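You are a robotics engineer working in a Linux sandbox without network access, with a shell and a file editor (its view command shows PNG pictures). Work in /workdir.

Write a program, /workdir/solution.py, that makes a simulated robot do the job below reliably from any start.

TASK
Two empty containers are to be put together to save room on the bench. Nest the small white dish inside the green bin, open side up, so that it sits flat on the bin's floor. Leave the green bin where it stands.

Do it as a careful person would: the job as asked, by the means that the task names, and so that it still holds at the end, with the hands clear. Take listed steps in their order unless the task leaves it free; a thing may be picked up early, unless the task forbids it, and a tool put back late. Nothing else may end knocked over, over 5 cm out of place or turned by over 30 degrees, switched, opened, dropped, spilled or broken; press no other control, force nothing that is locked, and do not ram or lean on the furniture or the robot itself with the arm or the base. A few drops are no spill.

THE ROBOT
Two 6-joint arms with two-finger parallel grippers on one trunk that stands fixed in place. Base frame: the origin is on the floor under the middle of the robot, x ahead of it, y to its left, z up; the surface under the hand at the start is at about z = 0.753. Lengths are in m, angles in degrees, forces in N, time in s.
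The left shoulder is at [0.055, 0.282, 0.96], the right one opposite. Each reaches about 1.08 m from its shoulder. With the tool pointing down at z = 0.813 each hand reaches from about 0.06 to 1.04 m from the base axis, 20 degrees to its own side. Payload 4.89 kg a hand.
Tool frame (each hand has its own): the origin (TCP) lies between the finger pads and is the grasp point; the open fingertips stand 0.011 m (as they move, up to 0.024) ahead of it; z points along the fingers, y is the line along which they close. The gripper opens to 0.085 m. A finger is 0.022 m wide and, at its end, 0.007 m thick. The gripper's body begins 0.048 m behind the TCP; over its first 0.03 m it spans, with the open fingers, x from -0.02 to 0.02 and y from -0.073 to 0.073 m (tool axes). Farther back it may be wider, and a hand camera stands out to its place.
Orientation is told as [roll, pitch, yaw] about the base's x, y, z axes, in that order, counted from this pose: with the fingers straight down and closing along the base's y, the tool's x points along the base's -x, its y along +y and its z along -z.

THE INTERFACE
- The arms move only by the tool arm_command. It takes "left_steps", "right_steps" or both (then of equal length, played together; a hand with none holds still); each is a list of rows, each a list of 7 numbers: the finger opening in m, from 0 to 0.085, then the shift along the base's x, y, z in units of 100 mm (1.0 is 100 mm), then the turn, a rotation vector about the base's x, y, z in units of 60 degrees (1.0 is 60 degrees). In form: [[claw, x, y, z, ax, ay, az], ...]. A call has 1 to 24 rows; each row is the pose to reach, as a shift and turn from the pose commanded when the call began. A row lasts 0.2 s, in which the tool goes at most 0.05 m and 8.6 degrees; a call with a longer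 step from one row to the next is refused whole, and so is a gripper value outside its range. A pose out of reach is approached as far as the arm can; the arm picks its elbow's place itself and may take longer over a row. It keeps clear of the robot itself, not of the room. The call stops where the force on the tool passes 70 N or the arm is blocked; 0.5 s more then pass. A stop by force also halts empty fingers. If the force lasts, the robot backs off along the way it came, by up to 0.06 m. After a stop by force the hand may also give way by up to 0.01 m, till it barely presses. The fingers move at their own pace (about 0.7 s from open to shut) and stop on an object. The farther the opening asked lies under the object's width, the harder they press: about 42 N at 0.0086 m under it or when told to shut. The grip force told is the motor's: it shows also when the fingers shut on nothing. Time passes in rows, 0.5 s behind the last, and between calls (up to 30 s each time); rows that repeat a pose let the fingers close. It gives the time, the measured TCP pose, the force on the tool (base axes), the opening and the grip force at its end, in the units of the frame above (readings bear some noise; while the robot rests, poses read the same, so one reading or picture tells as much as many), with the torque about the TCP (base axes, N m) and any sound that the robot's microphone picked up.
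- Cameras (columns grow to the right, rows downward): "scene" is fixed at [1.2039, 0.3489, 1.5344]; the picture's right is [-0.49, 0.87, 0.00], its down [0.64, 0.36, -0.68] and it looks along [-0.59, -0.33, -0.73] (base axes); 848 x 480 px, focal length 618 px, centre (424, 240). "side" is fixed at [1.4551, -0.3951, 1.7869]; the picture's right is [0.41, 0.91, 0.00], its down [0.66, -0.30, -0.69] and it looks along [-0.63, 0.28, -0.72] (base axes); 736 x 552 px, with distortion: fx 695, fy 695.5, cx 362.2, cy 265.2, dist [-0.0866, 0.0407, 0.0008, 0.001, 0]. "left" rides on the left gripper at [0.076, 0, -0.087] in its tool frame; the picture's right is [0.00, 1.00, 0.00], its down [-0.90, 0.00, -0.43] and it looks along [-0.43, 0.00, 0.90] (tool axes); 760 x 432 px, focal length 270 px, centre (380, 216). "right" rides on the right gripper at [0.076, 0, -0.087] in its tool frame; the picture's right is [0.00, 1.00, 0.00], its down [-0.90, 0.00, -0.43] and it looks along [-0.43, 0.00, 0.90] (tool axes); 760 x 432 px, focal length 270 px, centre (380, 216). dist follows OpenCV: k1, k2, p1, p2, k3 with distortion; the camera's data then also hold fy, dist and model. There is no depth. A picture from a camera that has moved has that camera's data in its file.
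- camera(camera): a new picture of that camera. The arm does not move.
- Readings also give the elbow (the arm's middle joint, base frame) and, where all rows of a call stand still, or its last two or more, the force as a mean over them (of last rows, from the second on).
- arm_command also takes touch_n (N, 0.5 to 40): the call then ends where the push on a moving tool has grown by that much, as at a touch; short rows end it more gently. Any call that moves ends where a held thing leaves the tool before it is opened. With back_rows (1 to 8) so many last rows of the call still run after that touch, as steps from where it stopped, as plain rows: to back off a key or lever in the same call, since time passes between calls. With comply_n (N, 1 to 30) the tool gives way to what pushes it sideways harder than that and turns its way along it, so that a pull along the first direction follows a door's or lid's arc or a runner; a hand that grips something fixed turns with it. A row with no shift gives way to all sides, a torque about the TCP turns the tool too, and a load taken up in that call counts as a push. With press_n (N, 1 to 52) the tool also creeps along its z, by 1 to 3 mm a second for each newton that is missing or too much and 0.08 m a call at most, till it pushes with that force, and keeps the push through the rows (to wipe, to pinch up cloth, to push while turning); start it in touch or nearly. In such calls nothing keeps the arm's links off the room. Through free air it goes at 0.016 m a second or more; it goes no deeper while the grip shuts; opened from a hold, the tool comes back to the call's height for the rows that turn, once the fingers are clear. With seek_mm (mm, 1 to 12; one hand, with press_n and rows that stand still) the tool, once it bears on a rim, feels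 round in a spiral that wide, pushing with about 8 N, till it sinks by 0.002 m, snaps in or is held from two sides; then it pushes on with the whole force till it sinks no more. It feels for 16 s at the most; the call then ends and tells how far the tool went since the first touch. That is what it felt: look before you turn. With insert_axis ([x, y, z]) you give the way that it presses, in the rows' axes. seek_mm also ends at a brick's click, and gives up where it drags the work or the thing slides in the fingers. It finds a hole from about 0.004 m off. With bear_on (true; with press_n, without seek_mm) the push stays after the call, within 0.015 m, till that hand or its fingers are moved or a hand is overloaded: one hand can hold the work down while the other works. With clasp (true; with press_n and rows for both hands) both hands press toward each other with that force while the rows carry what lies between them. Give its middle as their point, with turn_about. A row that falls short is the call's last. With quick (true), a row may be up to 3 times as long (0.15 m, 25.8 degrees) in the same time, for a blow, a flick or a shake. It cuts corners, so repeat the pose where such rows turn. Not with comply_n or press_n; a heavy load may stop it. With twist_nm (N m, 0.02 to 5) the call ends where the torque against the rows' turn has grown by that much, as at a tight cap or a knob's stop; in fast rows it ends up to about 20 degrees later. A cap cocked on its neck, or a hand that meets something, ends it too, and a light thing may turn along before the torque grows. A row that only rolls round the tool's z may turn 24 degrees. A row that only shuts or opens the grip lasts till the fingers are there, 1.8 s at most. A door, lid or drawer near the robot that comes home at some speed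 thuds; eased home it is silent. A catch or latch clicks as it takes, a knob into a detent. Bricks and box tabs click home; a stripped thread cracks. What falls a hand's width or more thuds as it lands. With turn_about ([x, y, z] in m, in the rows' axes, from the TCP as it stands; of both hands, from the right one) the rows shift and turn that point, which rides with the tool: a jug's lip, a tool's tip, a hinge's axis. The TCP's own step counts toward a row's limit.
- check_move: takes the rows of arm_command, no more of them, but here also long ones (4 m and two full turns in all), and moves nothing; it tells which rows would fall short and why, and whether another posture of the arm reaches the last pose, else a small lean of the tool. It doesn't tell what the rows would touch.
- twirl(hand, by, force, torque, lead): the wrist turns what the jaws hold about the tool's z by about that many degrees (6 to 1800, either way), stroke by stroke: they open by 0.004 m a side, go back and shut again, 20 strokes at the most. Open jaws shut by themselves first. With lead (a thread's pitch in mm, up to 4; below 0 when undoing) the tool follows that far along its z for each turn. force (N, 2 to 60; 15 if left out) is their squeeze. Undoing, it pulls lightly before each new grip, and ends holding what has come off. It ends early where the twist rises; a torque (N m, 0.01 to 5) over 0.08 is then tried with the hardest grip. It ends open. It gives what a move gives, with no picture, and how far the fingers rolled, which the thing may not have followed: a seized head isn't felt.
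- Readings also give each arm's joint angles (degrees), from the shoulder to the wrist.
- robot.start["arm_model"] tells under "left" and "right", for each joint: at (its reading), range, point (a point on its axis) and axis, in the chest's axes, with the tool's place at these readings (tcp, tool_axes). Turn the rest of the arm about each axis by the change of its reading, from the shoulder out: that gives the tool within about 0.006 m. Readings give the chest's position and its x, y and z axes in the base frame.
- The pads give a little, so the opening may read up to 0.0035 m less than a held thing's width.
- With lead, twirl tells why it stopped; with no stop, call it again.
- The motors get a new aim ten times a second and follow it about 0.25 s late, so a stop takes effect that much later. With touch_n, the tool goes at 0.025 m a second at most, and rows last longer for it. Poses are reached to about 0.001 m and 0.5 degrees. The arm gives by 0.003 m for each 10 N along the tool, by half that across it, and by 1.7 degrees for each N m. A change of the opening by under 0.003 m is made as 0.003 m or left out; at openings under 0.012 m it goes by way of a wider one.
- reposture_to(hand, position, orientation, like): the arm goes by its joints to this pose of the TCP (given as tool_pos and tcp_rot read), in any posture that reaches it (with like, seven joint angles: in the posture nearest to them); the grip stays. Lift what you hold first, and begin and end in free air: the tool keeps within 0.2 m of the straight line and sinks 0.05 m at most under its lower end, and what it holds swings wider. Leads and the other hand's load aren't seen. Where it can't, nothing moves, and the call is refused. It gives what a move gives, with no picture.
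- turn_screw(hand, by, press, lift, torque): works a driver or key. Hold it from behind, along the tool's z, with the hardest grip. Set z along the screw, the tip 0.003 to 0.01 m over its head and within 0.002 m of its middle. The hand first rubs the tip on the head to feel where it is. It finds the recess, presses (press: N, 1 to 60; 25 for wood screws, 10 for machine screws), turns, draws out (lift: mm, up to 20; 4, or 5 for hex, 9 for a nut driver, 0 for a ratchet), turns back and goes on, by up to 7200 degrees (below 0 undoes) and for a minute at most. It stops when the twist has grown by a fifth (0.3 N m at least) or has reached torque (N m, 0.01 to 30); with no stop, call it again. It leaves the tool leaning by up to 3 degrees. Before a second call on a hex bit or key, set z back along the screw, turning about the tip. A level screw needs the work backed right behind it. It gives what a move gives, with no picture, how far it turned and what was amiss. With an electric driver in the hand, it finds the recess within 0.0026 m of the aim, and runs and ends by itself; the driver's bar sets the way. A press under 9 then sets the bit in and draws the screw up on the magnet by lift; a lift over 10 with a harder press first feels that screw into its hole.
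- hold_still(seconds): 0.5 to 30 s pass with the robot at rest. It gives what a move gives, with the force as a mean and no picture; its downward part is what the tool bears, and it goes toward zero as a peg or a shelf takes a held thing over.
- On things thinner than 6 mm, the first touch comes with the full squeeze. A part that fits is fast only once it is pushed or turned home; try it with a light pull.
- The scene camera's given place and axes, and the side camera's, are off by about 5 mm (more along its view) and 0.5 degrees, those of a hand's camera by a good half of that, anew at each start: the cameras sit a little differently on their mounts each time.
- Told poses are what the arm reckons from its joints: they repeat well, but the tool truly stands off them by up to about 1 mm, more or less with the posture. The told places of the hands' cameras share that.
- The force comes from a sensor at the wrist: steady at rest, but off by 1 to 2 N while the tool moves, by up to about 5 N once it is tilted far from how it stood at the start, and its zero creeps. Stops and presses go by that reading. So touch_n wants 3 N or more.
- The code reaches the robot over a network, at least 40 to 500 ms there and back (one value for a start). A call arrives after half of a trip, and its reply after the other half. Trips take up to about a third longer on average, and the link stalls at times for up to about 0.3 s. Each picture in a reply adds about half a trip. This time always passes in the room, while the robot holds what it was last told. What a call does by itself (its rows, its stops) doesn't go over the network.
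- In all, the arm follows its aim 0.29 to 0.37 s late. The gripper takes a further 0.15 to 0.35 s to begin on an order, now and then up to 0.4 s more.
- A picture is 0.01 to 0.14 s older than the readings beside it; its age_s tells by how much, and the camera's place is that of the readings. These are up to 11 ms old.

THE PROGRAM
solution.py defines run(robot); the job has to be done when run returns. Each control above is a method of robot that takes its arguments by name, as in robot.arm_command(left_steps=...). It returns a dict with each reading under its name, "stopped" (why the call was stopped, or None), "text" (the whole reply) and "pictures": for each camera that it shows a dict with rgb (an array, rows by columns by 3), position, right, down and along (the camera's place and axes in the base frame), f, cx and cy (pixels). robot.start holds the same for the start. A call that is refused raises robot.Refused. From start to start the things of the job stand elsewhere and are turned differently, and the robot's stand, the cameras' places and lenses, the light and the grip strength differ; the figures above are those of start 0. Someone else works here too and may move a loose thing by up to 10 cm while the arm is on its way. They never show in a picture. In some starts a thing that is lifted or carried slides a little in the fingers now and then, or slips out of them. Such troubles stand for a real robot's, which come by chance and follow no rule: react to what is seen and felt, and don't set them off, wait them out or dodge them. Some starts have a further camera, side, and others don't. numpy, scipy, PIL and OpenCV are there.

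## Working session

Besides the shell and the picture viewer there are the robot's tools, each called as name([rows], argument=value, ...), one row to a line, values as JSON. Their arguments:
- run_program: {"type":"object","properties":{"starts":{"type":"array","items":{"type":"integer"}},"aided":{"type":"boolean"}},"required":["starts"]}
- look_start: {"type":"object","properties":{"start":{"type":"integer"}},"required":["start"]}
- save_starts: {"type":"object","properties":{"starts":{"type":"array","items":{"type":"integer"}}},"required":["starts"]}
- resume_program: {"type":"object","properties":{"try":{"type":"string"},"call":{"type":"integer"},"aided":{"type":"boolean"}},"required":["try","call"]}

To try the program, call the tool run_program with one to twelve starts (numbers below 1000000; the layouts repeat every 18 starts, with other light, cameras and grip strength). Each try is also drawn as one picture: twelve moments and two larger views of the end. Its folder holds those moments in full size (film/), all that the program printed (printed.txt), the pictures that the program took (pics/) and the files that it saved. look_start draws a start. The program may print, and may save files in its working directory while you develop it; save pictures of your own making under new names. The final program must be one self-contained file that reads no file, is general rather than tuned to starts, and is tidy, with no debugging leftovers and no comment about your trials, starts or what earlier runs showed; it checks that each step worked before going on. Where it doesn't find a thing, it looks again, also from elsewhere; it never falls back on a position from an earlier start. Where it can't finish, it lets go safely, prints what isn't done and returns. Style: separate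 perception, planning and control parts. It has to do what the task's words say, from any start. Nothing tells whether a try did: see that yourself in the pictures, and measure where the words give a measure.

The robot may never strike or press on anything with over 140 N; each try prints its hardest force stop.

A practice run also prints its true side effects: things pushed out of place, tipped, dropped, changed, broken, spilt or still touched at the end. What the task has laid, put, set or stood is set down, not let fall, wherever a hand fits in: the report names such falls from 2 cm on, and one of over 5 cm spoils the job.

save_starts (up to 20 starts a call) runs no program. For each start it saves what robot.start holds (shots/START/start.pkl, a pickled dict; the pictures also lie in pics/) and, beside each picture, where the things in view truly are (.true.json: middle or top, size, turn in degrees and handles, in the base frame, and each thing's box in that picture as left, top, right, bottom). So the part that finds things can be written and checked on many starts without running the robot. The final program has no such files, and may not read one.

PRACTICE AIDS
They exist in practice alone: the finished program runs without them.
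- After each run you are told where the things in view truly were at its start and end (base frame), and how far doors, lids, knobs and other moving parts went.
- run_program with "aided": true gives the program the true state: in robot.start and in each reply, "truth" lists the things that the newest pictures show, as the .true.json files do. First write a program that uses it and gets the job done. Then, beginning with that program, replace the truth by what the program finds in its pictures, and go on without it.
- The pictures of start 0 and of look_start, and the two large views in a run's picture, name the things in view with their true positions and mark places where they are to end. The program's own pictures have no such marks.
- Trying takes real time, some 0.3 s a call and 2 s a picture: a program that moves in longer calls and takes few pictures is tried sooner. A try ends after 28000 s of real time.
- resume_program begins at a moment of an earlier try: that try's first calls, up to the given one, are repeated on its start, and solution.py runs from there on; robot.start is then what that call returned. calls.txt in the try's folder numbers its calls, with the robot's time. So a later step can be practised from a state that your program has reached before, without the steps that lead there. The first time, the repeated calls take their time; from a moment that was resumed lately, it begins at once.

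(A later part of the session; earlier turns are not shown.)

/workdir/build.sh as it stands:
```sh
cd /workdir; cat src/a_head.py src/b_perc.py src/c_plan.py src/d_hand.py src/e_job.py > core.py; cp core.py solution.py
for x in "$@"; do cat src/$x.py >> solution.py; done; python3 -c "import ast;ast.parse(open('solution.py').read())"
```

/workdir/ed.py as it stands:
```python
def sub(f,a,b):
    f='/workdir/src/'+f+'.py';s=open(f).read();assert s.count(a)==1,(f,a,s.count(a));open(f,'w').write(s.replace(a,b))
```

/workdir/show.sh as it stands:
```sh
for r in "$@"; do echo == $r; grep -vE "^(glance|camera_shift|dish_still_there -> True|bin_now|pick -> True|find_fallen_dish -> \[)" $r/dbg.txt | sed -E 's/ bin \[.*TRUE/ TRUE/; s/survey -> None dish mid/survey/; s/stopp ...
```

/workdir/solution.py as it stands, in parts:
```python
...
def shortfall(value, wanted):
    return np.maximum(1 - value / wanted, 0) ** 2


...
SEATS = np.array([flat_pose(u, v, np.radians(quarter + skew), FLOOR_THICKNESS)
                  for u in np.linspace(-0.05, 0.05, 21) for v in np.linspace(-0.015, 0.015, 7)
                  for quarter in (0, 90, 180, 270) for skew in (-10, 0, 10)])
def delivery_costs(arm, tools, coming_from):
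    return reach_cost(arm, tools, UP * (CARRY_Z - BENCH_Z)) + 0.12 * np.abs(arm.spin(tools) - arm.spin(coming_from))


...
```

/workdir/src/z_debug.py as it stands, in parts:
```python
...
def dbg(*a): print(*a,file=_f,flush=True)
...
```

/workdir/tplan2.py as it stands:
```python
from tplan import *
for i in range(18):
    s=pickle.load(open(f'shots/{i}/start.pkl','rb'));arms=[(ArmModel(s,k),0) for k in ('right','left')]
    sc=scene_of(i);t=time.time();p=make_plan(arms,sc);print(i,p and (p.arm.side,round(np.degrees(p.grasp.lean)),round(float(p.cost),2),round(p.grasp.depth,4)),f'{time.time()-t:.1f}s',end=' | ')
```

```bash
cd /workdir && sh show.sh runs/020_start42 runs/020_start44; cat > brief.sh <<'EOF'
for r in "$@"; do printf "%s: " $r; grep -E "^(survey|make_plan|FIXTURE|deliver -> False|pick -> False|bin_now -> None|camera_shift -> None)|left the tool|SHORT|blocked" $r/dbg.txt | sed -E 's/ bin \[.*//; s/survey -> None dish mid/S/; s/\[0\.[0-9]+ -?0\.[0-9]+ 0\.[0-9]+ yaw/[yaw/; s/make_plan -> //; s/ \([0-9.]+s\)//; s/ w 0.003//; s/FIXTURE DROP.*/DROP/; s/.*left the tool.*/SLIP/' | awk '/^S /{ if ($0 ~ /tilt 0\]/) {printf "flat "; next} } {printf "%s | ", substr($0,1,150)} END{print ""}' | sed -E 's/Carry\((r|l)[a-z]+ (s|e)[a-z]+ lean ([0-9]+) cost ([0-9.]+) to ([a-zA-Z ]+)\)/\1\2\3:\4>\5/g; s/FIXTURE takes it out again/OUT/g; s/deliver -> False/dF/g' ; done
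EOF
sh brief.sh runs/020_*
```

```text
== runs/020_start42
make_plan -> Carry(right end w 0.003 lean 12 cost 0.38 to bin)  (1.6s)
survey [ 0.8889 -0.0198  0.762 ] [yaw 108 tilt 0] bin [0.8297 -0.1471 0.7530 yaw 175 tilt 0] red [0.6015 0.0070 0.7530 yaw 1 tilt 0]  (12.1s)
make_plan -> Carry(right end w 0.003 lean 6 cost 0.34 to bin)  (1.6s)
hold_now -> Grasp(lean 5.5 depth 7.8 at [40.7  1.6 35.5])  (0.0s)
   stop right 59.8 [0.8733 0.0187 0.7879] aim [0.873  0.0189 0.7847] gap 0.0027 [0.5, 0.6, 1.5]  TOUCH
lower -> True  (0.0s)
survey [ 0.8888 -0.0191  0.762 ] [yaw 108 tilt 0] bin [0.8297 -0.1472 0.7530 yaw 175 tilt 0] red [0.6013 0.0069 0.7530 yaw 1 tilt 0]  (9.2s)
make_plan -> Carry(right end w 0.003 lean 6 cost 0.36 to bin)  (1.6s)
hold_now -> Grasp(lean 5.2 depth 13.0 at [41.   1.7 30.3])  (0.0s)
hold_now -> Grasp(lean 5.5 depth 13.5 at [41.1  1.5 29.8])  (0.0s)
   stop right 109.1 [ 0.8086 -0.1468  0.7873] aim [ 0.8086 -0.1471  0.7845] gap 0.0027 [0.6, 0.5, 1.5]  TOUCH
lower -> True  (0.0s)
deliver -> True  (0.2s)
survey [ 0.8502 -0.1482  0.766 ] [yaw 175 tilt 0] bin [0.8299 -0.1472 0.7530 yaw 175 tilt 0] red [0.6019 0.0067 0.7530 yaw 1 tilt 0]  (7.2s)
== runs/020_start44
make_plan -> Carry(right end w 0.003 lean 17 cost 0.59 to bin)  (2.3s)
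survey [0.914  0.0535 0.762 ] [yaw 143 tilt 0] bin [0.9118 -0.0885 0.7530 yaw -2 tilt 0] red [0.6501 0.0551 0.7530 yaw 1 tilt 0]  (11.8s)
make_plan -> Carry(right end w 0.003 lean 17 cost 0.60 to bin)  (1.7s)
dish_still_there -> False [yaw 143 tilt 0] (0.1s)
pick -> False  (0.3s)
survey [0.8594 0.0311 0.762 ] [yaw 144 tilt 0] bin [0.9117 -0.0886 0.7530 yaw -2 tilt 0] red [0.6500 0.0550 0.7530 yaw 1 tilt 0]  (9.5s)
make_plan -> Carry(right end w 0.003 lean 6 cost 0.14 to bin)  (1.6s)
hold_now -> Grasp(lean 5.1 depth 11.9 at [41.   3.  31.3])  (0.0s)
hold_now -> Grasp(lean 5.7 depth 12.0 at [40.9  2.7 31.3])  (0.0s)
lower -> True  (0.0s)
deliver -> True  (0.2s)
survey [ 0.9309 -0.0901  0.766 ] [yaw -2 tilt 0] bin [0.9117 -0.0885 0.7530 yaw -2 tilt 0] red [0.6503 0.0550 0.7530 yaw 1 tilt 0]  (8.3s)
runs/020_start36: le12:0.30>bin  | flat le6:0.16>bin  | flat 
runs/020_start37: re12:0.30>bin  | flat re12:0.30>bin  | flat 
runs/020_start38: re12:0.29>bin  | flat re6:0.22>bin  | flat 
runs/020_start39: re12:0.38>bin  | flat re12:0.44>bin  | flat 
runs/020_start40: le20:0.81>bin  | flat le20:0.93>bin  | flat 
runs/020_start41: le6:0.21>bin  | flat le6:0.21>bin  | flat 
runs/020_start42: re12:0.38>bin  | flat re6:0.34>bin  | flat re6:0.36>bin  | flat 
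runs/020_start43: le6:0.13>bin  | flat le6:0.13>bin  | flat 
runs/020_start44: re17:0.59>bin  | flat re17:0.60>bin  | pick -> False  | flat re6:0.14>bin  | flat 
```

View /workdir/runs/020_start42/film.png

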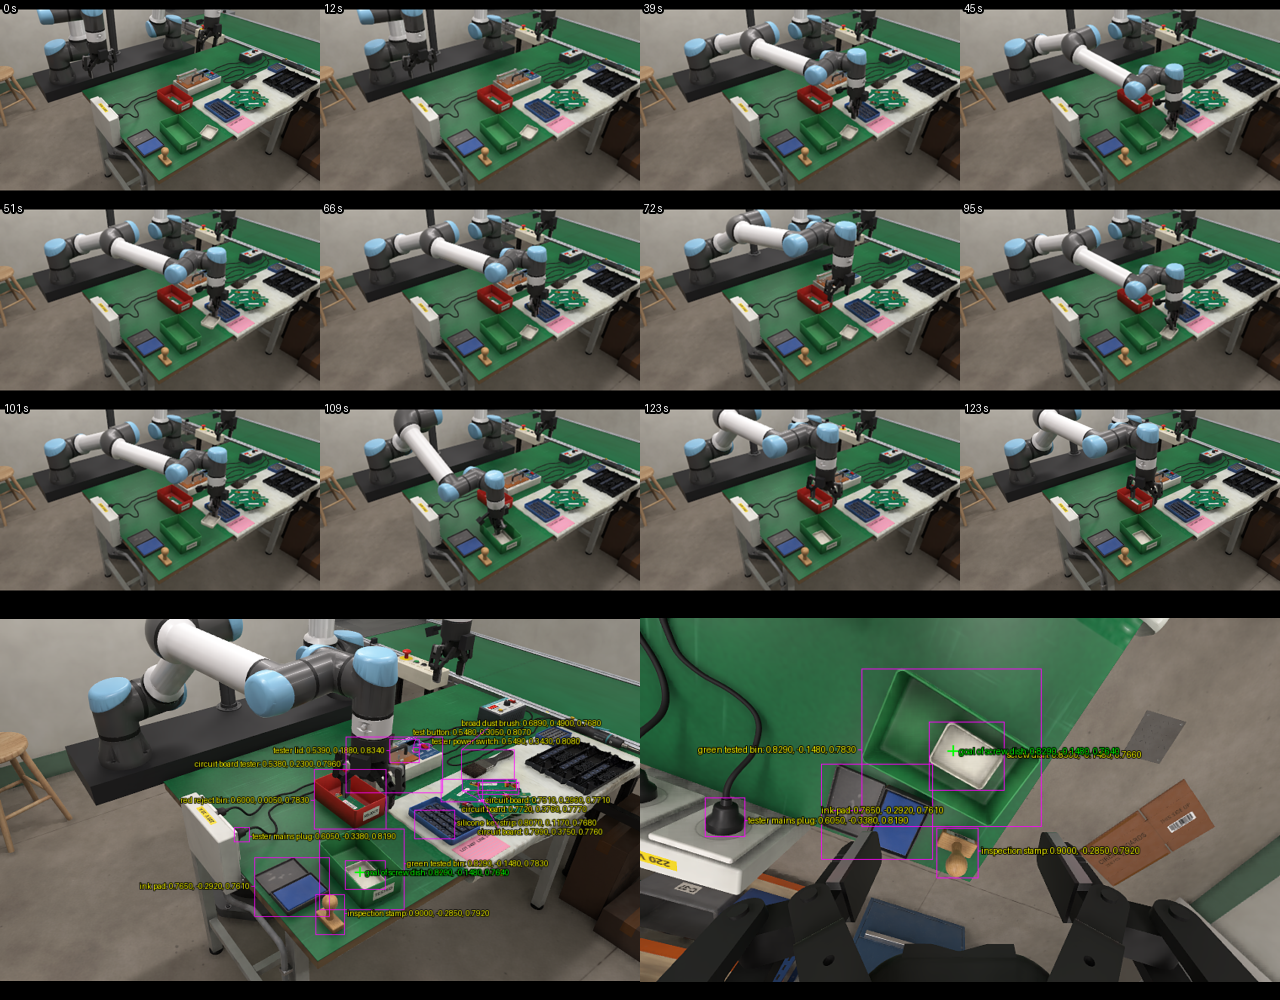

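run_program(starts=[45,46,47,48,49,50,51,52,53,63,64,70])

```text
start 45: the program ran to its end; ended at 82 s after 28 calls; force stops 0; side effects: none; picture: runs/021_start45/film.png
truly, at the start (base frame, m): screw dish middle [0.899, 0.073, 0.762], turned -2.0 degrees; green tested bin top [0.929, -0.093, 0.755], turned 77.0 degrees; tester lid middle [0.589, 0.238, 0.834], turned to -0.0 degrees (shut 0.0, open 100.0); supply mains plug middle [0.555, -0.288, 0.819], turned 180.0 degrees; circuit board tester middle [0.588, 0.28, 0.796], turned 90.0 degrees; test button middle [0.598, 0.355, 0.807], slid to -0.0 (shut 0.0, open 0.004); tester mains plug middle [0.655, -0.288, 0.819], turned 180.0 degrees; tester power switch middle [0.599, 0.393, 0.808], turned to -12.0 degrees (shut -12.0, open 12.0); supply mains cord middle [0.512, 0.241, 0.761]; red reject bin middle [0.65, 0.055, 0.783], turned 91.0 degrees; circuit board middle [0.651, 0.055, 0.762], turned -177.0 degrees; tester mains cord middle [0.575, -0.077, 0.766]; circuit board middle [0.801, 0.346, 0.771], turned 96.0 degrees; silicone key strip middle [0.857, 0.211, 0.768], turned 179.0 degrees; silicone key strip middle [0.863, 0.233, 0.768], turned 178.0 degrees; silicone key strip middle [0.861, 0.189, 0.768], turned 177.0 degrees
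truly, at the end (base frame, m): screw dish middle [0.953, -0.1, 0.766], turned -13.0 degrees; green tested bin top [0.929, -0.093, 0.755], turned 77.0 degrees; green tested bin middle [0.929, -0.093, 0.783], turned 77.0 degrees; inspection stamp middle [0.95, -0.235, 0.792], turned -180.0 degrees; tester power switch middle [0.599, 0.393, 0.808], turned to -12.0 degrees (shut -12.0, open 12.0); test button middle [0.598, 0.355, 0.807], slid to -0.0 (shut 0.0, open 0.004); tester lid middle [0.589, 0.238, 0.834], turned to -0.0 degrees (shut 0.0, open 100.0); ink pad middle [0.815, -0.242, 0.761], turned 90.0 degrees; circuit board tester middle [0.588, 0.28, 0.796], turned 90.0 degrees; tester mains plug middle [0.655, -0.288, 0.819], turned 180.0 degrees; supply mains cord middle [0.512, 0.241, 0.761]; circuit board middle [0.801, 0.346, 0.771], turned 96.0 degrees; broad dust brush middle [0.739, 0.54, 0.768], turned -88.0 degrees; red reject bin middle [0.65, 0.055, 0.783], turned 91.0 degrees; silicone key strip middle [0.857, 0.167, 0.768], turned 177.0 degrees; circuit board middle [0.822, 0.426, 0.777], turned 38.0 degrees
truly, parts that move: tester lid turns from 0 (shut) to 100 (open) degrees: -0 at the start, -0 to -0 on the way, -0 at the end; test button slides from 0 (shut) to 4 (open) mm: -0 at the start, -0 to -0 on the way, -0 at the end; tester power switch turns from -12 (shut) to 12 (open) degrees: -12 at the start, -12 to -12 on the way, -12 at the end
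Done: the white dish lies flat in the green bin, open side up.

start 46: the program ran to its end; ended at 114 s after 41 calls; force stops 0; side effects: none; picture: runs/021_start46/film.png
truly, at the start (base frame, m): screw dish middle [0.971, 0.078, 0.762], turned -90.0 degrees; green tested bin top [0.9, -0.05, 0.755], turned 90.0 degrees; tester lid middle [0.639, 0.288, 0.834], turned to -0.0 degrees (shut 0.0, open 100.0); supply mains cord middle [0.562, 0.291, 0.761]; circuit board tester middle [0.638, 0.33, 0.796], turned 90.0 degrees; supply mains plug middle [0.605, -0.238, 0.819], turned 180.0 degrees; test button middle [0.648, 0.405, 0.807], slid to -0.0 (shut 0.0, open 0.004); tester mains plug middle [0.705, -0.238, 0.819], turned 180.0 degrees; red reject bin middle [0.7, 0.105, 0.783], turned 91.0 degrees; circuit board middle [0.701, 0.105, 0.762], turned -177.0 degrees; tester power switch middle [0.649, 0.443, 0.808], turned to -12.0 degrees (shut -12.0, open 12.0); tester mains cord middle [0.625, -0.027, 0.766]; circuit board middle [0.851, 0.396, 0.771], turned 96.0 degrees; silicone key strip middle [0.907, 0.217, 0.768], turned 177.0 degrees; silicone key strip middle [0.907, 0.261, 0.768], turned 179.0 degrees; silicone key strip middle [0.911, 0.239, 0.768], turned 177.0 degrees
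truly, at the end (base frame, m): screw dish middle [0.901, -0.049, 0.766], turned -90.0 degrees; green tested bin top [0.9, -0.05, 0.755], turned 90.0 degrees; green tested bin middle [0.9, -0.05, 0.783], turned 90.0 degrees; red reject bin middle [0.7, 0.105, 0.783], turned 91.0 degrees; circuit board middle [0.701, 0.105, 0.762], turned -177.0 degrees; tester mains cord middle [0.625, -0.027, 0.766]; ink pad middle [0.865, -0.192, 0.761], turned 90.0 degrees; tester mains plug middle [0.705, -0.238, 0.819], turned 180.0 degrees; silicone key strip middle [0.907, 0.217, 0.768], turned 177.0 degrees; inspection stamp middle [1.0, -0.185, 0.792], turned -180.0 degrees; supply mains plug middle [0.605, -0.238, 0.819], turned 180.0 degrees; silicone key strip middle [0.911, 0.239, 0.768], turned 177.0 degrees; key strip tray middle [0.91, 0.25, 0.771], turned 88.0 degrees; silicone key strip middle [0.907, 0.261, 0.768], turned 179.0 degrees; silicone key strip middle [0.913, 0.283, 0.768], turned 178.0 degrees; tester lid middle [0.639, 0.288, 0.834], turned to -0.0 degrees (shut 0.0, open 100.0)
truly, parts that move: tester lid turns from 0 (shut) to 100 (open) degrees: -0 at the start, -0 to -0 on the way, -0 at the end; test button slides from 0 (shut) to 4 (open) mm: -0 at the start, -0 to -0 on the way, -0 at the end; tester power switch turns from -12 (shut) to 12 (open) degrees: -12 at the start, -12 to -12 on the way, -12 at the end
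Done: the white dish lies flat in the green bin, open side up.

start 47: the program ran to its end; ended at 108 s after 40 calls; force stops 0; side effects: none; picture: runs/021_start47/film.png
truly, at the start (base frame, m): screw dish middle [0.875, 0.057, 0.762], turned -111.0 degrees; green tested bin top [0.8, -0.1, 0.755], turned 90.0 degrees; supply mains plug middle [0.505, -0.288, 0.819], turned 180.0 degrees; tester mains plug middle [0.605, -0.288, 0.819], turned 180.0 degrees; tester lid middle [0.539, 0.238, 0.834], turned to -0.0 degrees (shut 0.0, open 100.0); tester mains cord middle [0.525, -0.077, 0.766]; test button middle [0.548, 0.355, 0.807], slid to -0.0 (shut 0.0, open 0.004); circuit board tester middle [0.538, 0.28, 0.796], turned 90.0 degrees; tester power switch middle [0.549, 0.393, 0.808], turned to -12.0 degrees (shut -12.0, open 12.0); circuit board middle [0.751, 0.346, 0.771], turned 96.0 degrees; red reject bin middle [0.6, 0.055, 0.783], turned 91.0 degrees; supply mains cord middle [0.462, 0.241, 0.761]; silicone key strip middle [0.807, 0.211, 0.768], turned 179.0 degrees; silicone key strip middle [0.813, 0.233, 0.768], turned 178.0 degrees; silicone key strip middle [0.811, 0.189, 0.768], turned 177.0 degrees; silicone key strip middle [0.807, 0.167, 0.768], turned 177.0 degrees
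truly, at the end (base frame, m): screw dish middle [0.776, -0.1, 0.766], turned -180.0 degrees; green tested bin top [0.8, -0.1, 0.755], turned 90.0 degrees; green tested bin middle [0.8, -0.1, 0.783], turned 90.0 degrees; supply mains plug middle [0.505, -0.288, 0.819], turned 180.0 degrees; ink pad middle [0.765, -0.242, 0.761], turned 90.0 degrees; inspection stamp middle [0.9, -0.235, 0.792], turned -180.0 degrees; tester mains plug middle [0.605, -0.288, 0.819], turned 180.0 degrees; red reject bin middle [0.6, 0.055, 0.783], turned 91.0 degrees; circuit board middle [0.601, 0.055, 0.762], turned -177.0 degrees; tester mains cord middle [0.525, -0.077, 0.766]; silicone key strip middle [0.807, 0.167, 0.768], turned 177.0 degrees; silicone key strip middle [0.811, 0.189, 0.768], turned 177.0 degrees; key strip tray middle [0.81, 0.2, 0.771], turned 88.0 degrees; silicone key strip middle [0.807, 0.211, 0.768], turned 179.0 degrees; silicone key strip middle [0.813, 0.233, 0.768], turned 178.0 degrees; lot card middle [0.934, 0.2, 0.761], turned 90.0 degrees
truly, parts that move: tester lid turns from 0 (shut) to 100 (open) degrees: -0 at the start, -0 to -0 on the way, -0 at the end; test button slides from 0 (shut) to 4 (open) mm: -0 at the start, -0 to -0 on the way, -0 at the end; tester power switch turns from -12 (shut) to 12 (open) degrees: -12 at the start, -12 to -12 on the way, -12 at the end
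Done: the white dish lies flat in the green bin, open side up.

start 48: the program ran to its end; ended at 80 s after 28 calls; force stops 0; side effects: none; picture: runs/021_start48/film.png
truly, at the start (base frame, m): screw dish middle [0.822, 0.07, 0.762], turned -23.0 degrees; green tested bin top [0.87, -0.089, 0.755], turned 78.0 degrees; supply mains plug middle [0.555, -0.288, 0.819], turned 180.0 degrees; tester lid middle [0.589, 0.238, 0.834], turned to -0.0 degrees (shut 0.0, open 100.0); tester mains plug middle [0.655, -0.288, 0.819], turned 180.0 degrees; test button middle [0.598, 0.355, 0.807], slid to -0.0 (shut 0.0, open 0.004); circuit board tester middle [0.588, 0.28, 0.796], turned 90.0 degrees; tester power switch middle [0.599, 0.393, 0.808], turned to -12.0 degrees (shut -12.0, open 12.0); tester mains cord middle [0.575, -0.077, 0.766]; supply mains cord middle [0.512, 0.241, 0.761]; red reject bin middle [0.65, 0.055, 0.783], turned 91.0 degrees; circuit board middle [0.651, 0.055, 0.762], turned -177.0 degrees; circuit board middle [0.801, 0.346, 0.771], turned 96.0 degrees; silicone key strip middle [0.857, 0.211, 0.768], turned 179.0 degrees; silicone key strip middle [0.863, 0.233, 0.768], turned 178.0 degrees; silicone key strip middle [0.861, 0.189, 0.768], turned 177.0 degrees
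truly, at the end (base frame, m): screw dish middle [0.851, -0.085, 0.766], turned -12.0 degrees; green tested bin top [0.87, -0.089, 0.755], turned 78.0 degrees; green tested bin middle [0.87, -0.089, 0.783], turned 78.0 degrees; inspection stamp middle [0.95, -0.235, 0.792], turned -180.0 degrees; ink pad middle [0.815, -0.242, 0.761], turned 90.0 degrees; tester power switch middle [0.599, 0.393, 0.808], turned to -12.0 degrees (shut -12.0, open 12.0); test button middle [0.598, 0.355, 0.807], slid to -0.0 (shut 0.0, open 0.004); tester lid middle [0.589, 0.238, 0.834], turned to -0.0 degrees (shut 0.0, open 100.0); red reject bin middle [0.65, 0.055, 0.783], turned 91.0 degrees; silicone key strip middle [0.857, 0.167, 0.768], turned 177.0 degrees; tester mains plug middle [0.655, -0.288, 0.819], turned 180.0 degrees; circuit board middle [0.651, 0.055, 0.762], turned -177.0 degrees; circuit board tester middle [0.588, 0.28, 0.796], turned 90.0 degrees; silicone key strip middle [0.861, 0.189, 0.768], turned 177.0 degrees; tester mains cord middle [0.575, -0.077, 0.766]; key strip tray middle [0.86, 0.2, 0.771], turned 88.0 degrees
truly, parts that move: tester lid turns from 0 (shut) to 100 (open) degrees: -0 at the start, -0 to -0 on the way, -0 at the end; test button slides from 0 (shut) to 4 (open) mm: -0 at the start, -0 to -0 on the way, -0 at the end; tester power switch turns from -12 (shut) to 12 (open) degrees: -12 at the start, -12 to -12 on the way, -12 at the end
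Done: the white dish lies flat in the green bin, open side up.

start 49: the program ran to its end; ended at 77 s after 28 calls; force stops 0; side effects: none; picture: runs/021_start49/film.png
truly, at the start (base frame, m): screw dish middle [0.869, -0.043, 0.762], turned 9.0 degrees; green tested bin top [0.85, -0.15, 0.755], turned 90.0 degrees; tester lid middle [0.589, 0.188, 0.834], turned to -0.0 degrees (shut 0.0, open 100.0); circuit board tester middle [0.588, 0.23, 0.796], turned 90.0 degrees; supply mains cord middle [0.512, 0.191, 0.761]; supply mains plug middle [0.555, -0.338, 0.819], turned 180.0 degrees; tester mains plug middle [0.655, -0.338, 0.819], turned 180.0 degrees; red reject bin middle [0.65, 0.005, 0.783], turned 91.0 degrees; test button middle [0.598, 0.305, 0.807], slid to -0.0 (shut 0.0, open 0.004); circuit board middle [0.651, 0.005, 0.762], turned -177.0 degrees; tester power switch middle [0.599, 0.343, 0.808], turned to -12.0 degrees (shut -12.0, open 12.0); tester mains cord middle [0.575, -0.127, 0.766]; silicone key strip middle [0.857, 0.117, 0.768], turned 177.0 degrees; silicone key strip middle [0.857, 0.161, 0.768], turned 179.0 degrees; silicone key strip middle [0.861, 0.139, 0.768], turned 177.0 degrees; circuit board middle [0.801, 0.296, 0.771], turned 96.0 degrees
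truly, at the end (base frame, m): screw dish middle [0.87, -0.149, 0.766], turned 0.0 degrees; green tested bin top [0.85, -0.15, 0.755], turned 90.0 degrees; green tested bin middle [0.85, -0.15, 0.783], turned 90.0 degrees; tester lid middle [0.589, 0.188, 0.834], turned to -0.0 degrees (shut 0.0, open 100.0); test button middle [0.598, 0.305, 0.807], slid to -0.0 (shut 0.0, open 0.004); tester power switch middle [0.599, 0.343, 0.808], turned to -12.0 degrees (shut -12.0, open 12.0); inspection stamp middle [0.95, -0.285, 0.792], turned -180.0 degrees; circuit board tester middle [0.588, 0.23, 0.796], turned 90.0 degrees; ink pad middle [0.815, -0.292, 0.761], turned 90.0 degrees; supply mains cord middle [0.512, 0.191, 0.761]; tester mains plug middle [0.655, -0.338, 0.819], turned 180.0 degrees; red reject bin middle [0.65, 0.005, 0.783], turned 91.0 degrees; silicone key strip middle [0.857, 0.117, 0.768], turned 177.0 degrees; circuit board middle [0.651, 0.005, 0.762], turned -177.0 degrees; silicone key strip middle [0.861, 0.139, 0.768], turned 177.0 degrees; tester mains cord middle [0.575, -0.127, 0.766]
truly, parts that move: tester lid turns from 0 (shut) to 100 (open) degrees: -0 at the start, -0 to -0 on the way, -0 at the end; test button slides from 0 (shut) to 4 (open) mm: -0 at the start, -0 to -0 on the way, -0 at the end; tester power switch turns from -12 (shut) to 12 (open) degrees: -12 at the start, -12 to -12 on the way, -12 at the end
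Done: the white dish lies flat in the green bin, open side up.

start 50: the program ran to its end; ended at 75 s after 27 calls; force stops 0; side effects: none; picture: runs/021_start50/film.png
truly, at the start (base frame, m): screw dish middle [0.822, 0.067, 0.762], turned 71.0 degrees; green tested bin top [0.887, -0.106, 0.755], turned -85.0 degrees; tester mains plug middle [0.655, -0.288, 0.819], turned 180.0 degrees; tester lid middle [0.589, 0.238, 0.834], turned to -0.0 degrees (shut 0.0, open 100.0); supply mains plug middle [0.555, -0.288, 0.819], turned 180.0 degrees; circuit board tester middle [0.588, 0.28, 0.796], turned 90.0 degrees; test button middle [0.598, 0.355, 0.807], slid to -0.0 (shut 0.0, open 0.004); ink pad middle [0.815, -0.242, 0.761], turned 90.0 degrees; tester power switch middle [0.599, 0.393, 0.808], turned to -12.0 degrees (shut -12.0, open 12.0); supply mains cord middle [0.512, 0.241, 0.761]; tester mains cord middle [0.575, -0.077, 0.766]; red reject bin middle [0.65, 0.055, 0.783], turned 91.0 degrees; circuit board middle [0.651, 0.055, 0.762], turned -177.0 degrees; green tested bin middle [0.887, -0.106, 0.783], turned -85.0 degrees; inspection stamp middle [0.95, -0.235, 0.792], turned -180.0 degrees; circuit board middle [0.801, 0.346, 0.771], turned 96.0 degrees
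truly, at the end (base frame, m): screw dish middle [0.908, -0.102, 0.766], turned 5.0 degrees; green tested bin top [0.887, -0.106, 0.755], turned -85.0 degrees; green tested bin middle [0.887, -0.106, 0.783], turned -85.0 degrees; inspection stamp middle [0.95, -0.235, 0.792], turned -180.0 degrees; ink pad middle [0.815, -0.242, 0.761], turned 90.0 degrees; test button middle [0.598, 0.355, 0.807], slid to -0.0 (shut 0.0, open 0.004); tester lid middle [0.589, 0.238, 0.834], turned to -0.0 degrees (shut 0.0, open 100.0); tester power switch middle [0.599, 0.393, 0.808], turned to -12.0 degrees (shut -12.0, open 12.0); circuit board tester middle [0.588, 0.28, 0.796], turned 90.0 degrees; tester mains plug middle [0.655, -0.288, 0.819], turned 180.0 degrees; supply mains cord middle [0.512, 0.241, 0.761]; red reject bin middle [0.65, 0.055, 0.783], turned 91.0 degrees; silicone key strip middle [0.857, 0.167, 0.768], turned 177.0 degrees; circuit board middle [0.651, 0.055, 0.762], turned -177.0 degrees; silicone key strip middle [0.861, 0.189, 0.768], turned 177.0 degrees; tester mains cord middle [0.575, -0.077, 0.766]
truly, parts that move: tester lid turns from 0 (shut) to 100 (open) degrees: -0 at the start, -0 to -0 on the way, -0 at the end; test button slides from 0 (shut) to 4 (open) mm: -0 at the start, -0 to -0 on the way, -0 at the end; tester power switch turns from -12 (shut) to 12 (open) degrees: -12 at the start, -12 to -12 on the way, -12 at the end
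Done: the white dish lies flat in the green bin, open side up.

start 51: the program ran to its end; ended at 164 s after 59 calls; force stops 0; side effects: none; picture: runs/021_start51/film.png
truly, at the start (base frame, m): screw dish middle [0.922, 0.059, 0.762], turned -134.0 degrees; green tested bin top [0.891, -0.089, 0.755], turned 76.0 degrees; tester lid middle [0.639, 0.238, 0.834], turned to -0.0 degrees (shut 0.0, open 100.0); supply mains plug middle [0.605, -0.288, 0.819], turned 180.0 degrees; test button middle [0.648, 0.355, 0.807], slid to -0.0 (shut 0.0, open 0.004); tester mains plug middle [0.705, -0.288, 0.819], turned 180.0 degrees; tester power switch middle [0.649, 0.393, 0.808], turned to -12.0 degrees (shut -12.0, open 12.0); circuit board tester middle [0.638, 0.28, 0.796], turned 90.0 degrees; tester mains cord middle [0.625, -0.077, 0.766]; supply mains cord middle [0.562, 0.241, 0.761]; red reject bin middle [0.7, 0.055, 0.783], turned 91.0 degrees; circuit board middle [0.701, 0.055, 0.762], turned -177.0 degrees; circuit board middle [0.851, 0.346, 0.771], turned 96.0 degrees
truly, at the end (base frame, m): screw dish middle [0.897, -0.091, 0.766], turned -104.0 degrees; green tested bin top [0.891, -0.089, 0.755], turned 76.0 degrees; green tested bin middle [0.891, -0.089, 0.783], turned 76.0 degrees; ink pad middle [0.865, -0.242, 0.761], turned 90.0 degrees; inspection stamp middle [1.0, -0.235, 0.792], turned -180.0 degrees; tester mains plug middle [0.705, -0.288, 0.819], turned 180.0 degrees; red reject bin middle [0.7, 0.055, 0.783], turned 91.0 degrees; circuit board middle [0.701, 0.055, 0.762], turned -177.0 degrees; tester power switch middle [0.649, 0.393, 0.808], turned to -12.0 degrees (shut -12.0, open 12.0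); tester mains cord middle [0.625, -0.077, 0.766]; test button middle [0.648, 0.355, 0.807], slid to -0.0 (shut 0.0, open 0.004); silicone key strip middle [0.907, 0.167, 0.768], turned 177.0 degrees; tester lid middle [0.639, 0.238, 0.834], turned to -0.0 degrees (shut 0.0, open 100.0); silicone key strip middle [0.911, 0.189, 0.768], turned 177.0 degrees; supply mains plug middle [0.605, -0.288, 0.819], turned 180.0 degrees; key strip tray middle [0.91, 0.2, 0.771], turned 88.0 degrees
truly, parts that move: tester lid turns from 0 (shut) to 100 (open) degrees: -0 at the start, -0 to -0 on the way, -0 at the end; test button slides from 0 (shut) to 4 (open) mm: -0 at the start, -0 to -0 on the way, -0 at the end; tester power switch turns from -12 (shut) to 12 (open) degrees: -12 at the start, -12 to -12 on the way, -12 at the end
Done: the white dish lies flat in the green bin, open side up.

start 52: the program ran to its end; ended at 94 s after 31 calls; force stops 0; side effects: none; picture: runs/021_start52/film.png
truly, at the start (base frame, m): screw dish middle [0.834, 0.066, 0.762], turned 11.0 degrees; green tested bin top [0.931, -0.066, 0.755], turned 100.0 degrees; tester lid middle [0.589, 0.238, 0.834], turned to -0.0 degrees (shut 0.0, open 100.0); circuit board tester middle [0.588, 0.28, 0.796], turned 90.0 degrees; test button middle [0.598, 0.355, 0.807], slid to -0.0 (shut 0.0, open 0.004); supply mains plug middle [0.555, -0.288, 0.819], turned 180.0 degrees; supply mains cord middle [0.512, 0.241, 0.761]; red reject bin middle [0.65, 0.055, 0.783], turned 91.0 degrees; tester power switch middle [0.599, 0.393, 0.808], turned to -12.0 degrees (shut -12.0, open 12.0); circuit board middle [0.651, 0.055, 0.762], turned -177.0 degrees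; tester mains plug middle [0.655, -0.288, 0.819], turned 180.0 degrees; tester mains cord middle [0.575, -0.077, 0.766]; circuit board middle [0.801, 0.346, 0.771], turned 96.0 degrees; silicone key strip middle [0.857, 0.167, 0.768], turned 177.0 degrees; silicone key strip middle [0.857, 0.211, 0.768], turned 179.0 degrees; silicone key strip middle [0.861, 0.189, 0.768], turned 177.0 degrees
truly, at the end (base frame, m): screw dish middle [0.886, -0.075, 0.766], turned 100.0 degrees; green tested bin top [0.931, -0.066, 0.755], turned 100.0 degrees; green tested bin middle [0.931, -0.066, 0.783], turned 100.0 degrees; tester lid middle [0.589, 0.238, 0.834], turned to -0.0 degrees (shut 0.0, open 100.0); test button middle [0.598, 0.355, 0.807], slid to -0.0 (shut 0.0, open 0.004); silicone key strip middle [0.857, 0.167, 0.768], turned 177.0 degrees; tester power switch middle [0.599, 0.393, 0.808], turned to -12.0 degrees (shut -12.0, open 12.0); red reject bin middle [0.65, 0.055, 0.783], turned 91.0 degrees; silicone key strip middle [0.861, 0.189, 0.768], turned 177.0 degrees; circuit board middle [0.651, 0.055, 0.762], turned -177.0 degrees; key strip tray middle [0.86, 0.2, 0.771], turned 88.0 degrees; circuit board tester middle [0.588, 0.28, 0.796], turned 90.0 degrees; silicone key strip middle [0.857, 0.211, 0.768], turned 179.0 degrees; silicone key strip middle [0.863, 0.233, 0.768], turned 178.0 degrees; supply mains cord middle [0.512, 0.241, 0.761]; ink pad middle [0.815, -0.242, 0.761], turned 90.0 degrees
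truly, parts that move: tester lid turns from 0 (shut) to 100 (open) degrees: -0 at the start, -0 to -0 on the way, -0 at the end; test button slides from 0 (shut) to 4 (open) mm: -0 at the start, -0 to -0 on the way, -0 at the end; tester power switch turns from -12 (shut) to 12 (open) degrees: -12 at the start, -12 to -12 on the way, -12 at the end
Done: the white dish lies flat in the green bin, open side up.

start 53: the program ran to its end; ended at 76 s after 28 calls; force stops 0; side effects: none; picture: runs/021_start53/film.png
truly, at the start (base frame, m): screw dish middle [0.867, 0.064, 0.762], turned -3.0 degrees; green tested bin top [0.851, -0.062, 0.755], turned 95.0 degrees; tester lid middle [0.539, 0.238, 0.834], turned to -0.0 degrees (shut 0.0, open 100.0); circuit board tester middle [0.538, 0.28, 0.796], turned 90.0 degrees; test button middle [0.548, 0.355, 0.807], slid to -0.0 (shut 0.0, open 0.004); red reject bin middle [0.6, 0.055, 0.783], turned 91.0 degrees; tester power switch middle [0.549, 0.393, 0.808], turned to -12.0 degrees (shut -12.0, open 12.0); circuit board middle [0.601, 0.055, 0.762], turned -177.0 degrees; supply mains cord middle [0.462, 0.241, 0.761]; supply mains plug middle [0.505, -0.288, 0.819], turned 180.0 degrees; tester mains plug middle [0.605, -0.288, 0.819], turned 180.0 degrees; silicone key strip middle [0.807, 0.211, 0.768], turned 179.0 degrees; silicone key strip middle [0.807, 0.167, 0.768], turned 177.0 degrees; silicone key strip middle [0.811, 0.189, 0.768], turned 177.0 degrees; key strip tray middle [0.81, 0.2, 0.771], turned 88.0 degrees; silicone key strip middle [0.813, 0.233, 0.768], turned 178.0 degrees
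truly, at the end (base frame, m): screw dish middle [0.871, -0.06, 0.766], turned 6.0 degrees; green tested bin top [0.851, -0.062, 0.755], turned 95.0 degrees; green tested bin middle [0.851, -0.062, 0.783], turned 95.0 degrees; tester lid middle [0.539, 0.238, 0.834], turned to -0.0 degrees (shut 0.0, open 100.0); test button middle [0.548, 0.355, 0.807], slid to -0.0 (shut 0.0, open 0.004); tester power switch middle [0.549, 0.393, 0.808], turned to -12.0 degrees (shut -12.0, open 12.0); inspection stamp middle [0.9, -0.235, 0.792], turned -180.0 degrees; circuit board tester middle [0.538, 0.28, 0.796], turned 90.0 degrees; ink pad middle [0.765, -0.242, 0.761], turned 90.0 degrees; silicone key strip middle [0.807, 0.167, 0.768], turned 177.0 degrees; supply mains cord middle [0.462, 0.241, 0.761]; circuit board middle [0.751, 0.346, 0.771], turned 96.0 degrees; silicone key strip middle [0.811, 0.189, 0.768], turned 177.0 degrees; key strip tray middle [0.81, 0.2, 0.771], turned 88.0 degrees; red reject bin middle [0.6, 0.055, 0.783], turned 91.0 degrees; silicone key strip middle [0.807, 0.211, 0.768], turned 179.0 degrees
truly, parts that move: tester lid turns from 0 (shut) to 100 (open) degrees: -0 at the start, -0 to -0 on the way, -0 at the end; test button slides from 0 (shut) to 4 (open) mm: -0 at the start, -0 to -0 on the way, -0 at the end; tester power switch turns from -12 (shut) to 12 (open) degrees: -12 at the start, -12 to -12 on the way, -12 at the end
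Done: the white dish lies flat in the green bin, open side up.

start 63: the program ran to its end; ended at 78 s after 28 calls; force stops 0; side effects: none; picture: runs/021_start63/film.png
truly, at the start (base frame, m): screw dish middle [0.899, 0.073, 0.762], turned -2.0 degrees; green tested bin top [0.929, -0.093, 0.755], turned 77.0 degrees; tester lid middle [0.589, 0.238, 0.834], turned to -0.0 degrees (shut 0.0, open 100.0); circuit board tester middle [0.588, 0.28, 0.796], turned 90.0 degrees; supply mains cord middle [0.512, 0.241, 0.761]; supply mains plug middle [0.555, -0.288, 0.819], turned 180.0 degrees; test button middle [0.598, 0.355, 0.807], slid to -0.0 (shut 0.0, open 0.004); red reject bin middle [0.65, 0.055, 0.783], turned 91.0 degrees; tester mains plug middle [0.655, -0.288, 0.819], turned 180.0 degrees; circuit board middle [0.651, 0.055, 0.762], turned -177.0 degrees; tester power switch middle [0.599, 0.393, 0.808], turned to -12.0 degrees (shut -12.0, open 12.0); tester mains cord middle [0.575, -0.077, 0.766]; silicone key strip middle [0.857, 0.167, 0.768], turned 177.0 degrees; silicone key strip middle [0.857, 0.211, 0.768], turned 179.0 degrees; circuit board middle [0.801, 0.346, 0.771], turned 96.0 degrees; silicone key strip middle [0.861, 0.189, 0.768], turned 177.0 degrees
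truly, at the end (base frame, m): screw dish middle [0.954, -0.094, 0.766], turned -13.0 degrees; green tested bin top [0.929, -0.093, 0.755], turned 77.0 degrees; green tested bin middle [0.929, -0.093, 0.783], turned 77.0 degrees; inspection stamp middle [0.95, -0.235, 0.792], turned -180.0 degrees; tester lid middle [0.589, 0.238, 0.834], turned to -0.0 degrees (shut 0.0, open 100.0); ink pad middle [0.815, -0.242, 0.761], turned 90.0 degrees; test button middle [0.598, 0.355, 0.807], slid to -0.0 (shut 0.0, open 0.004); tester power switch middle [0.599, 0.393, 0.808], turned to -12.0 degrees (shut -12.0, open 12.0); circuit board tester middle [0.588, 0.28, 0.796], turned 90.0 degrees; supply mains cord middle [0.512, 0.241, 0.761]; tester mains plug middle [0.655, -0.288, 0.819], turned 180.0 degrees; red reject bin middle [0.65, 0.055, 0.783], turned 91.0 degrees; silicone key strip middle [0.857, 0.167, 0.768], turned 177.0 degrees; circuit board middle [0.651, 0.055, 0.762], turned -177.0 degrees; silicone key strip middle [0.861, 0.189, 0.768], turned 177.0 degrees; tester mains cord middle [0.575, -0.077, 0.766]
truly, parts that move: tester lid turns from 0 (shut) to 100 (open) degrees: -0 at the start, -0 to -0 on the way, -0 at the end; test button slides from 0 (shut) to 4 (open) mm: -0 at the start, -0 to -0 on the way, -0 at the end; tester power switch turns from -12 (shut) to 12 (open) degrees: -12 at the start, -12 to -12 on the way, -12 at the end
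Done: the white dish lies flat in the green bin, open side up.

start 64: the program ran to its end; ended at 112 s after 40 calls; force stops 0; side effects: none; picture: runs/021_start64/film.png
truly, at the start (base frame, m): screw dish middle [0.971, 0.078, 0.762], turned -90.0 degrees; green tested bin top [0.9, -0.05, 0.755], turned 90.0 degrees; tester lid middle [0.639, 0.288, 0.834], turned to -0.0 degrees (shut 0.0, open 100.0); circuit board tester middle [0.638, 0.33, 0.796], turned 90.0 degrees; test button middle [0.648, 0.405, 0.807], slid to -0.0 (shut 0.0, open 0.004); supply mains plug middle [0.605, -0.238, 0.819], turned 180.0 degrees; red reject bin middle [0.7, 0.105, 0.783], turned 91.0 degrees; supply mains cord middle [0.562, 0.291, 0.761]; circuit board middle [0.701, 0.105, 0.762], turned -177.0 degrees; tester power switch middle [0.649, 0.443, 0.808], turned to -12.0 degrees (shut -12.0, open 12.0); tester mains plug middle [0.705, -0.238, 0.819], turned 180.0 degrees; silicone key strip middle [0.907, 0.217, 0.768], turned 177.0 degrees; silicone key strip middle [0.907, 0.261, 0.768], turned 179.0 degrees; silicone key strip middle [0.911, 0.239, 0.768], turned 177.0 degrees; key strip tray middle [0.91, 0.25, 0.771], turned 88.0 degrees; circuit board middle [0.851, 0.396, 0.771], turned 96.0 degrees
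truly, at the end (base frame, m): screw dish middle [0.919, -0.055, 0.766], turned 180.0 degrees; green tested bin top [0.9, -0.05, 0.755], turned 90.0 degrees; green tested bin middle [0.9, -0.05, 0.783], turned 90.0 degrees; red reject bin middle [0.7, 0.105, 0.783], turned 91.0 degrees; circuit board middle [0.701, 0.105, 0.762], turned -177.0 degrees; tester mains cord middle [0.625, -0.027, 0.766]; ink pad middle [0.865, -0.192, 0.761], turned 90.0 degrees; tester mains plug middle [0.705, -0.238, 0.819], turned 180.0 degrees; silicone key strip middle [0.907, 0.217, 0.768], turned 177.0 degrees; inspection stamp middle [1.0, -0.185, 0.792], turned -180.0 degrees; silicone key strip middle [0.911, 0.239, 0.768], turned 177.0 degrees; key strip tray middle [0.91, 0.25, 0.771], turned 88.0 degrees; supply mains plug middle [0.605, -0.238, 0.819], turned 180.0 degrees; silicone key strip middle [0.907, 0.261, 0.768], turned 179.0 degrees; silicone key strip middle [0.913, 0.283, 0.768], turned 178.0 degrees; tester lid middle [0.639, 0.288, 0.834], turned to -0.0 degrees (shut 0.0, open 100.0)
truly, parts that move: tester lid turns from 0 (shut) to 100 (open) degrees: -0 at the start, -0 to -0 on the way, -0 at the end; test button slides from 0 (shut) to 4 (open) mm: -0 at the start, -0 to -0 on the way, -0 at the end; tester power switch turns from -12 (shut) to 12 (open) degrees: -12 at the start, -12 to -12 on the way, -12 at the end
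Done: the white dish lies flat in the green bin, open side up.

start 70: the program ran to its end; ended at 88 s after 27 calls; force stops 0; side effects: none; picture: runs/021_start70/film.png
truly, at the start (base frame, m): screw dish middle [0.834, 0.066, 0.762], turned 11.0 degrees; green tested bin top [0.931, -0.066, 0.755], turned 100.0 degrees; tester lid middle [0.589, 0.238, 0.834], turned to -0.0 degrees (shut 0.0, open 100.0); supply mains plug middle [0.555, -0.288, 0.819], turned 180.0 degrees; test button middle [0.598, 0.355, 0.807], slid to -0.0 (shut 0.0, open 0.004); circuit board tester middle [0.588, 0.28, 0.796], turned 90.0 degrees; tester power switch middle [0.599, 0.393, 0.808], turned to -12.0 degrees (shut -12.0, open 12.0); tester mains plug middle [0.655, -0.288, 0.819], turned 180.0 degrees; supply mains cord middle [0.512, 0.241, 0.761]; tester mains cord middle [0.575, -0.077, 0.766]; red reject bin middle [0.65, 0.055, 0.783], turned 91.0 degrees; circuit board middle [0.651, 0.055, 0.762], turned -177.0 degrees; circuit board middle [0.801, 0.346, 0.771], turned 96.0 degrees; silicone key strip middle [0.857, 0.211, 0.768], turned 179.0 degrees; silicone key strip middle [0.863, 0.233, 0.768], turned 178.0 degrees
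truly, at the end (base frame, m): screw dish middle [0.931, -0.065, 0.766], turned 100.0 degrees; green tested bin top [0.931, -0.066, 0.755], turned 100.0 degrees; green tested bin middle [0.931, -0.066, 0.783], turned 100.0 degrees; inspection stamp middle [0.95, -0.235, 0.792], turned -180.0 degrees; ink pad middle [0.815, -0.242, 0.761], turned 90.0 degrees; tester power switch middle [0.599, 0.393, 0.808], turned to -12.0 degrees (shut -12.0, open 12.0); test button middle [0.598, 0.355, 0.807], slid to -0.0 (shut 0.0, open 0.004); tester mains plug middle [0.655, -0.288, 0.819], turned 180.0 degrees; silicone key strip middle [0.857, 0.167, 0.768], turned 177.0 degrees; red reject bin middle [0.65, 0.055, 0.783], turned 91.0 degrees; tester lid middle [0.589, 0.238, 0.834], turned to -0.0 degrees (shut 0.0, open 100.0); circuit board middle [0.651, 0.055, 0.762], turned -177.0 degrees; silicone key strip middle [0.861, 0.189, 0.768], turned 177.0 degrees; key strip tray middle [0.86, 0.2, 0.771], turned 88.0 degrees; tester mains cord middle [0.575, -0.077, 0.766]; circuit board tester middle [0.588, 0.28, 0.796], turned 90.0 degrees
truly, parts that move: tester lid turns from 0 (shut) to 100 (open) degrees: -0 at the start, -0 to -0 on the way, -0 at the end; test button slides from 0 (shut) to 4 (open) mm: -0 at the start, -0 to -0 on the way, -0 at the end; tester power switch turns from -12 (shut) to 12 (open) degrees: -12 at the start, -12 to -12 on the way, -12 at the end
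Done: the white dish lies flat in the green bin, open side up.
```

```bash
cd /workdir && sh brief.sh runs/021_*; sh show.sh runs/021_start52 runs/021_start51; grep bin_now runs/021_start52/dbg.txt
```

```text
runs/021_start45: re17:0.51>bin  | flat re17:0.50>bin  | flat 
runs/021_start46: ls22:2.33>bin  | flat ls36:2.59>bin  | pick -> False  | flat ls17:1.77>bin  | flat 
runs/021_start47: le6:0.23>bin  | flat le6:0.25>bin  | pick -> False  | flat le12:0.33>bin  | flat 
runs/021_start48: re12:0.26>bin  | flat re12:0.26>bin  | flat 
runs/021_start49: re0:0.01>bin  | flat re0:0.01>bin  | flat 
runs/021_start50: re0:0.12>bin  | flat re0:0.12>bin  | flat 
runs/021_start51: rs20:1.78>bin  | flat rs20:1.78>bin  | SLIP | flat rs20:1.78>bin  | SLIP | flat rs20:1.78>bin  | flat 
runs/021_start52: rs12:2.17>bin  | flat rs20:2.46>bin  | flat 
runs/021_start53: re0:0.06>bin  | flat re6:0.08>bin  | flat 
runs/021_start63: re17:0.49>bin  | flat re17:0.49>bin  | flat 
runs/021_start64: ls36:2.84>bin  | flat ls36:2.58>bin  | pick -> False  | flat le20:1.09>bin  | flat 
runs/021_start70: rs12:2.22>bin  | flat rs12:2.39>bin  | flat 
== runs/021_start52
make_plan -> Carry(right side w 0.003 lean 12 cost 2.17 to bin)  (2.4s)
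survey [0.8346 0.064  0.762 ] [yaw 11 tilt 0] bin [0.9316 -0.0670 0.7530 yaw 10 tilt 0] red [0.6516 0.0541 0.7530 yaw 1 tilt 0]  (12.1s)
make_plan -> Carry(right side w 0.003 lean 20 cost 2.46 to bin)  (2.5s)
hold_now -> Grasp(lean 19.6 depth 12.5 at [ -6.4 -28.1  32.1])  (0.0s)
hold_now -> Grasp(lean 19.8 depth 13.1 at [ -5.3 -27.8  31.6])  (0.0s)
   stop right 63.8 [ 0.9159 -0.0761  0.7907] aim [ 0.9161 -0.0762  0.7862] gap 0.0027 [-0.1, -1.0, 1.4]  TOUCH
lower -> True  (0.0s)
deliver -> True  (0.2s)
survey [ 0.888  -0.0761  0.7661] [yaw 100 tilt 0] bin [0.9318 -0.0673 0.7530 yaw 10 tilt 0] red [0.6519 0.0538 0.7530 yaw 1 tilt 0]  (11.6s)
== runs/021_start51
make_plan -> Carry(right side w 0.003 lean 20 cost 1.78 to bin)  (2.6s)
survey [0.9216 0.0597 0.762 ] [yaw 46 tilt 0] bin [0.8911 -0.0875 0.7530 yaw 166 tilt 0] red [0.7003 0.0560 0.7530 yaw 1 tilt 0]  (12.0s)
make_plan -> Carry(right side w 0.003 lean 20 cost 1.78 to bin)  (2.7s)
   stop right 53.7 [0.8969 0.0764 0.8535] aim [0.8968 0.0764 0.8581] gap 0.0 [-0.8, 0.5, -0.1]  the held thing left the tool
survey [0.909  0.0692 0.762 ] [yaw 45 tilt 0] bin [0.8912 -0.0875 0.7530 yaw 166 tilt 0] red [0.7003 0.0560 0.7530 yaw 1 tilt 0]  (9.3s)
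make_plan -> Carry(right side w 0.003 lean 20 cost 1.78 to bin)  (2.7s)
   stop right 95.1 [0.8852 0.0856 0.8159] aim [0.8849 0.086  0.8581] gap 0.0 [-0.6, 0.8, 0.5]  the held thing left the tool
survey [0.9075 0.07   0.762 ] [yaw 46 tilt 0] bin [0.8911 -0.0875 0.7530 yaw 166 tilt 0] red [0.7002 0.0559 0.7530 yaw 1 tilt 0]  (9.1s)
make_plan -> Carry(right side w 0.003 lean 20 cost 1.78 to bin)  (2.4s)
hold_now -> Grasp(lean 19.7 depth 13.0 at [-5.9 28.4 31.6])  (0.0s)
hold_now -> Grasp(lean 18.8 depth 6.7 at [-5.3 28.5 37.9])  (0.0s)
   stop right 148.4 [ 0.867  -0.0877  0.7949] aim [ 0.8669 -0.0877  0.7915] gap 0.0029 [-0.2, 0.2, 1.3]  TOUCH
lower -> True  (0.0s)
deliver -> True  (0.2s)
survey [ 0.8965 -0.0899  0.766 ] [yaw 76 tilt 0] bin [0.8913 -0.0876 0.7530 yaw 166 tilt 0] red [0.7004 0.0557 0.7530 yaw 1 tilt 0]  (8.5s)
bin_now -> [0.9316 -0.0670 0.7530 yaw 10 tilt 0]  (0.1s)
```

```bash
cd /workdir && python - <<'EOF'
from ed import sub
sub('c_plan','''            costs = np.where(room >= 0.005, 4 * shortfall(room, 0.022) + 8 * tilt + delivery_costs(arm, tools, coming_from), np.inf)
''','''            costs = 4 * shortfall(room, 0.02) + 8 * tilt + 6 * np.linalg.norm(SEATS[:, :2, 3], axis=1)
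            costs = np.where(room >= 0.005, costs + delivery_costs(arm, tools, coming_from), np.inf)
''')
EOF
sh build.sh z_debug x_resume && echo "LAYOUT=3" >> solution.py && python tplan2.py | sed 's/np.float64//g'
```

```text
0 ('left', 6, 0.28, (0.0135)) 0.9s | 1 ('right', 12, 0.39, (0.0135)) 1.1s | 2 ('right', 6, 0.35, (0.0135)) 1.1s | 3 ('right', 12, 0.57, (0.0135)) 1.7s | 4 ('left', 20, 0.84, (0.0135)) 1.1s | 5 ('left', 6, 0.32, (0.0135)) 2.1s | 6 ('right', 6, 0.43, (0.0135)) 1.8s | 7 ('left', 6, 0.25, (0.0135)) 1.6s | 8 ('right', 17, 0.66, (0.0135)) 1.8s | 9 ('right', 17, 0.59, (0.0135)) 1.7s | 10 ('left', 36, 2.47, (0.0135)) 1.5s | 11 ('left', 6, 0.35, (0.0135)) 1.1s | 12 ('right', 12, 0.35, (0.0135)) 1.2s | 13 ('right', 0, 0.12, (0.0135)) 1.0s | 14 ('right', 0, 0.24, (0.0135)) 1.8s | 15 ('right', 20, 1.62, (0.0135)) 2.1s | 16 ('right', 12, 1.63, (0.0135)) 1.6s | 17 ('right', 6, 0.2, (0.0135)) 1.2s | 
```

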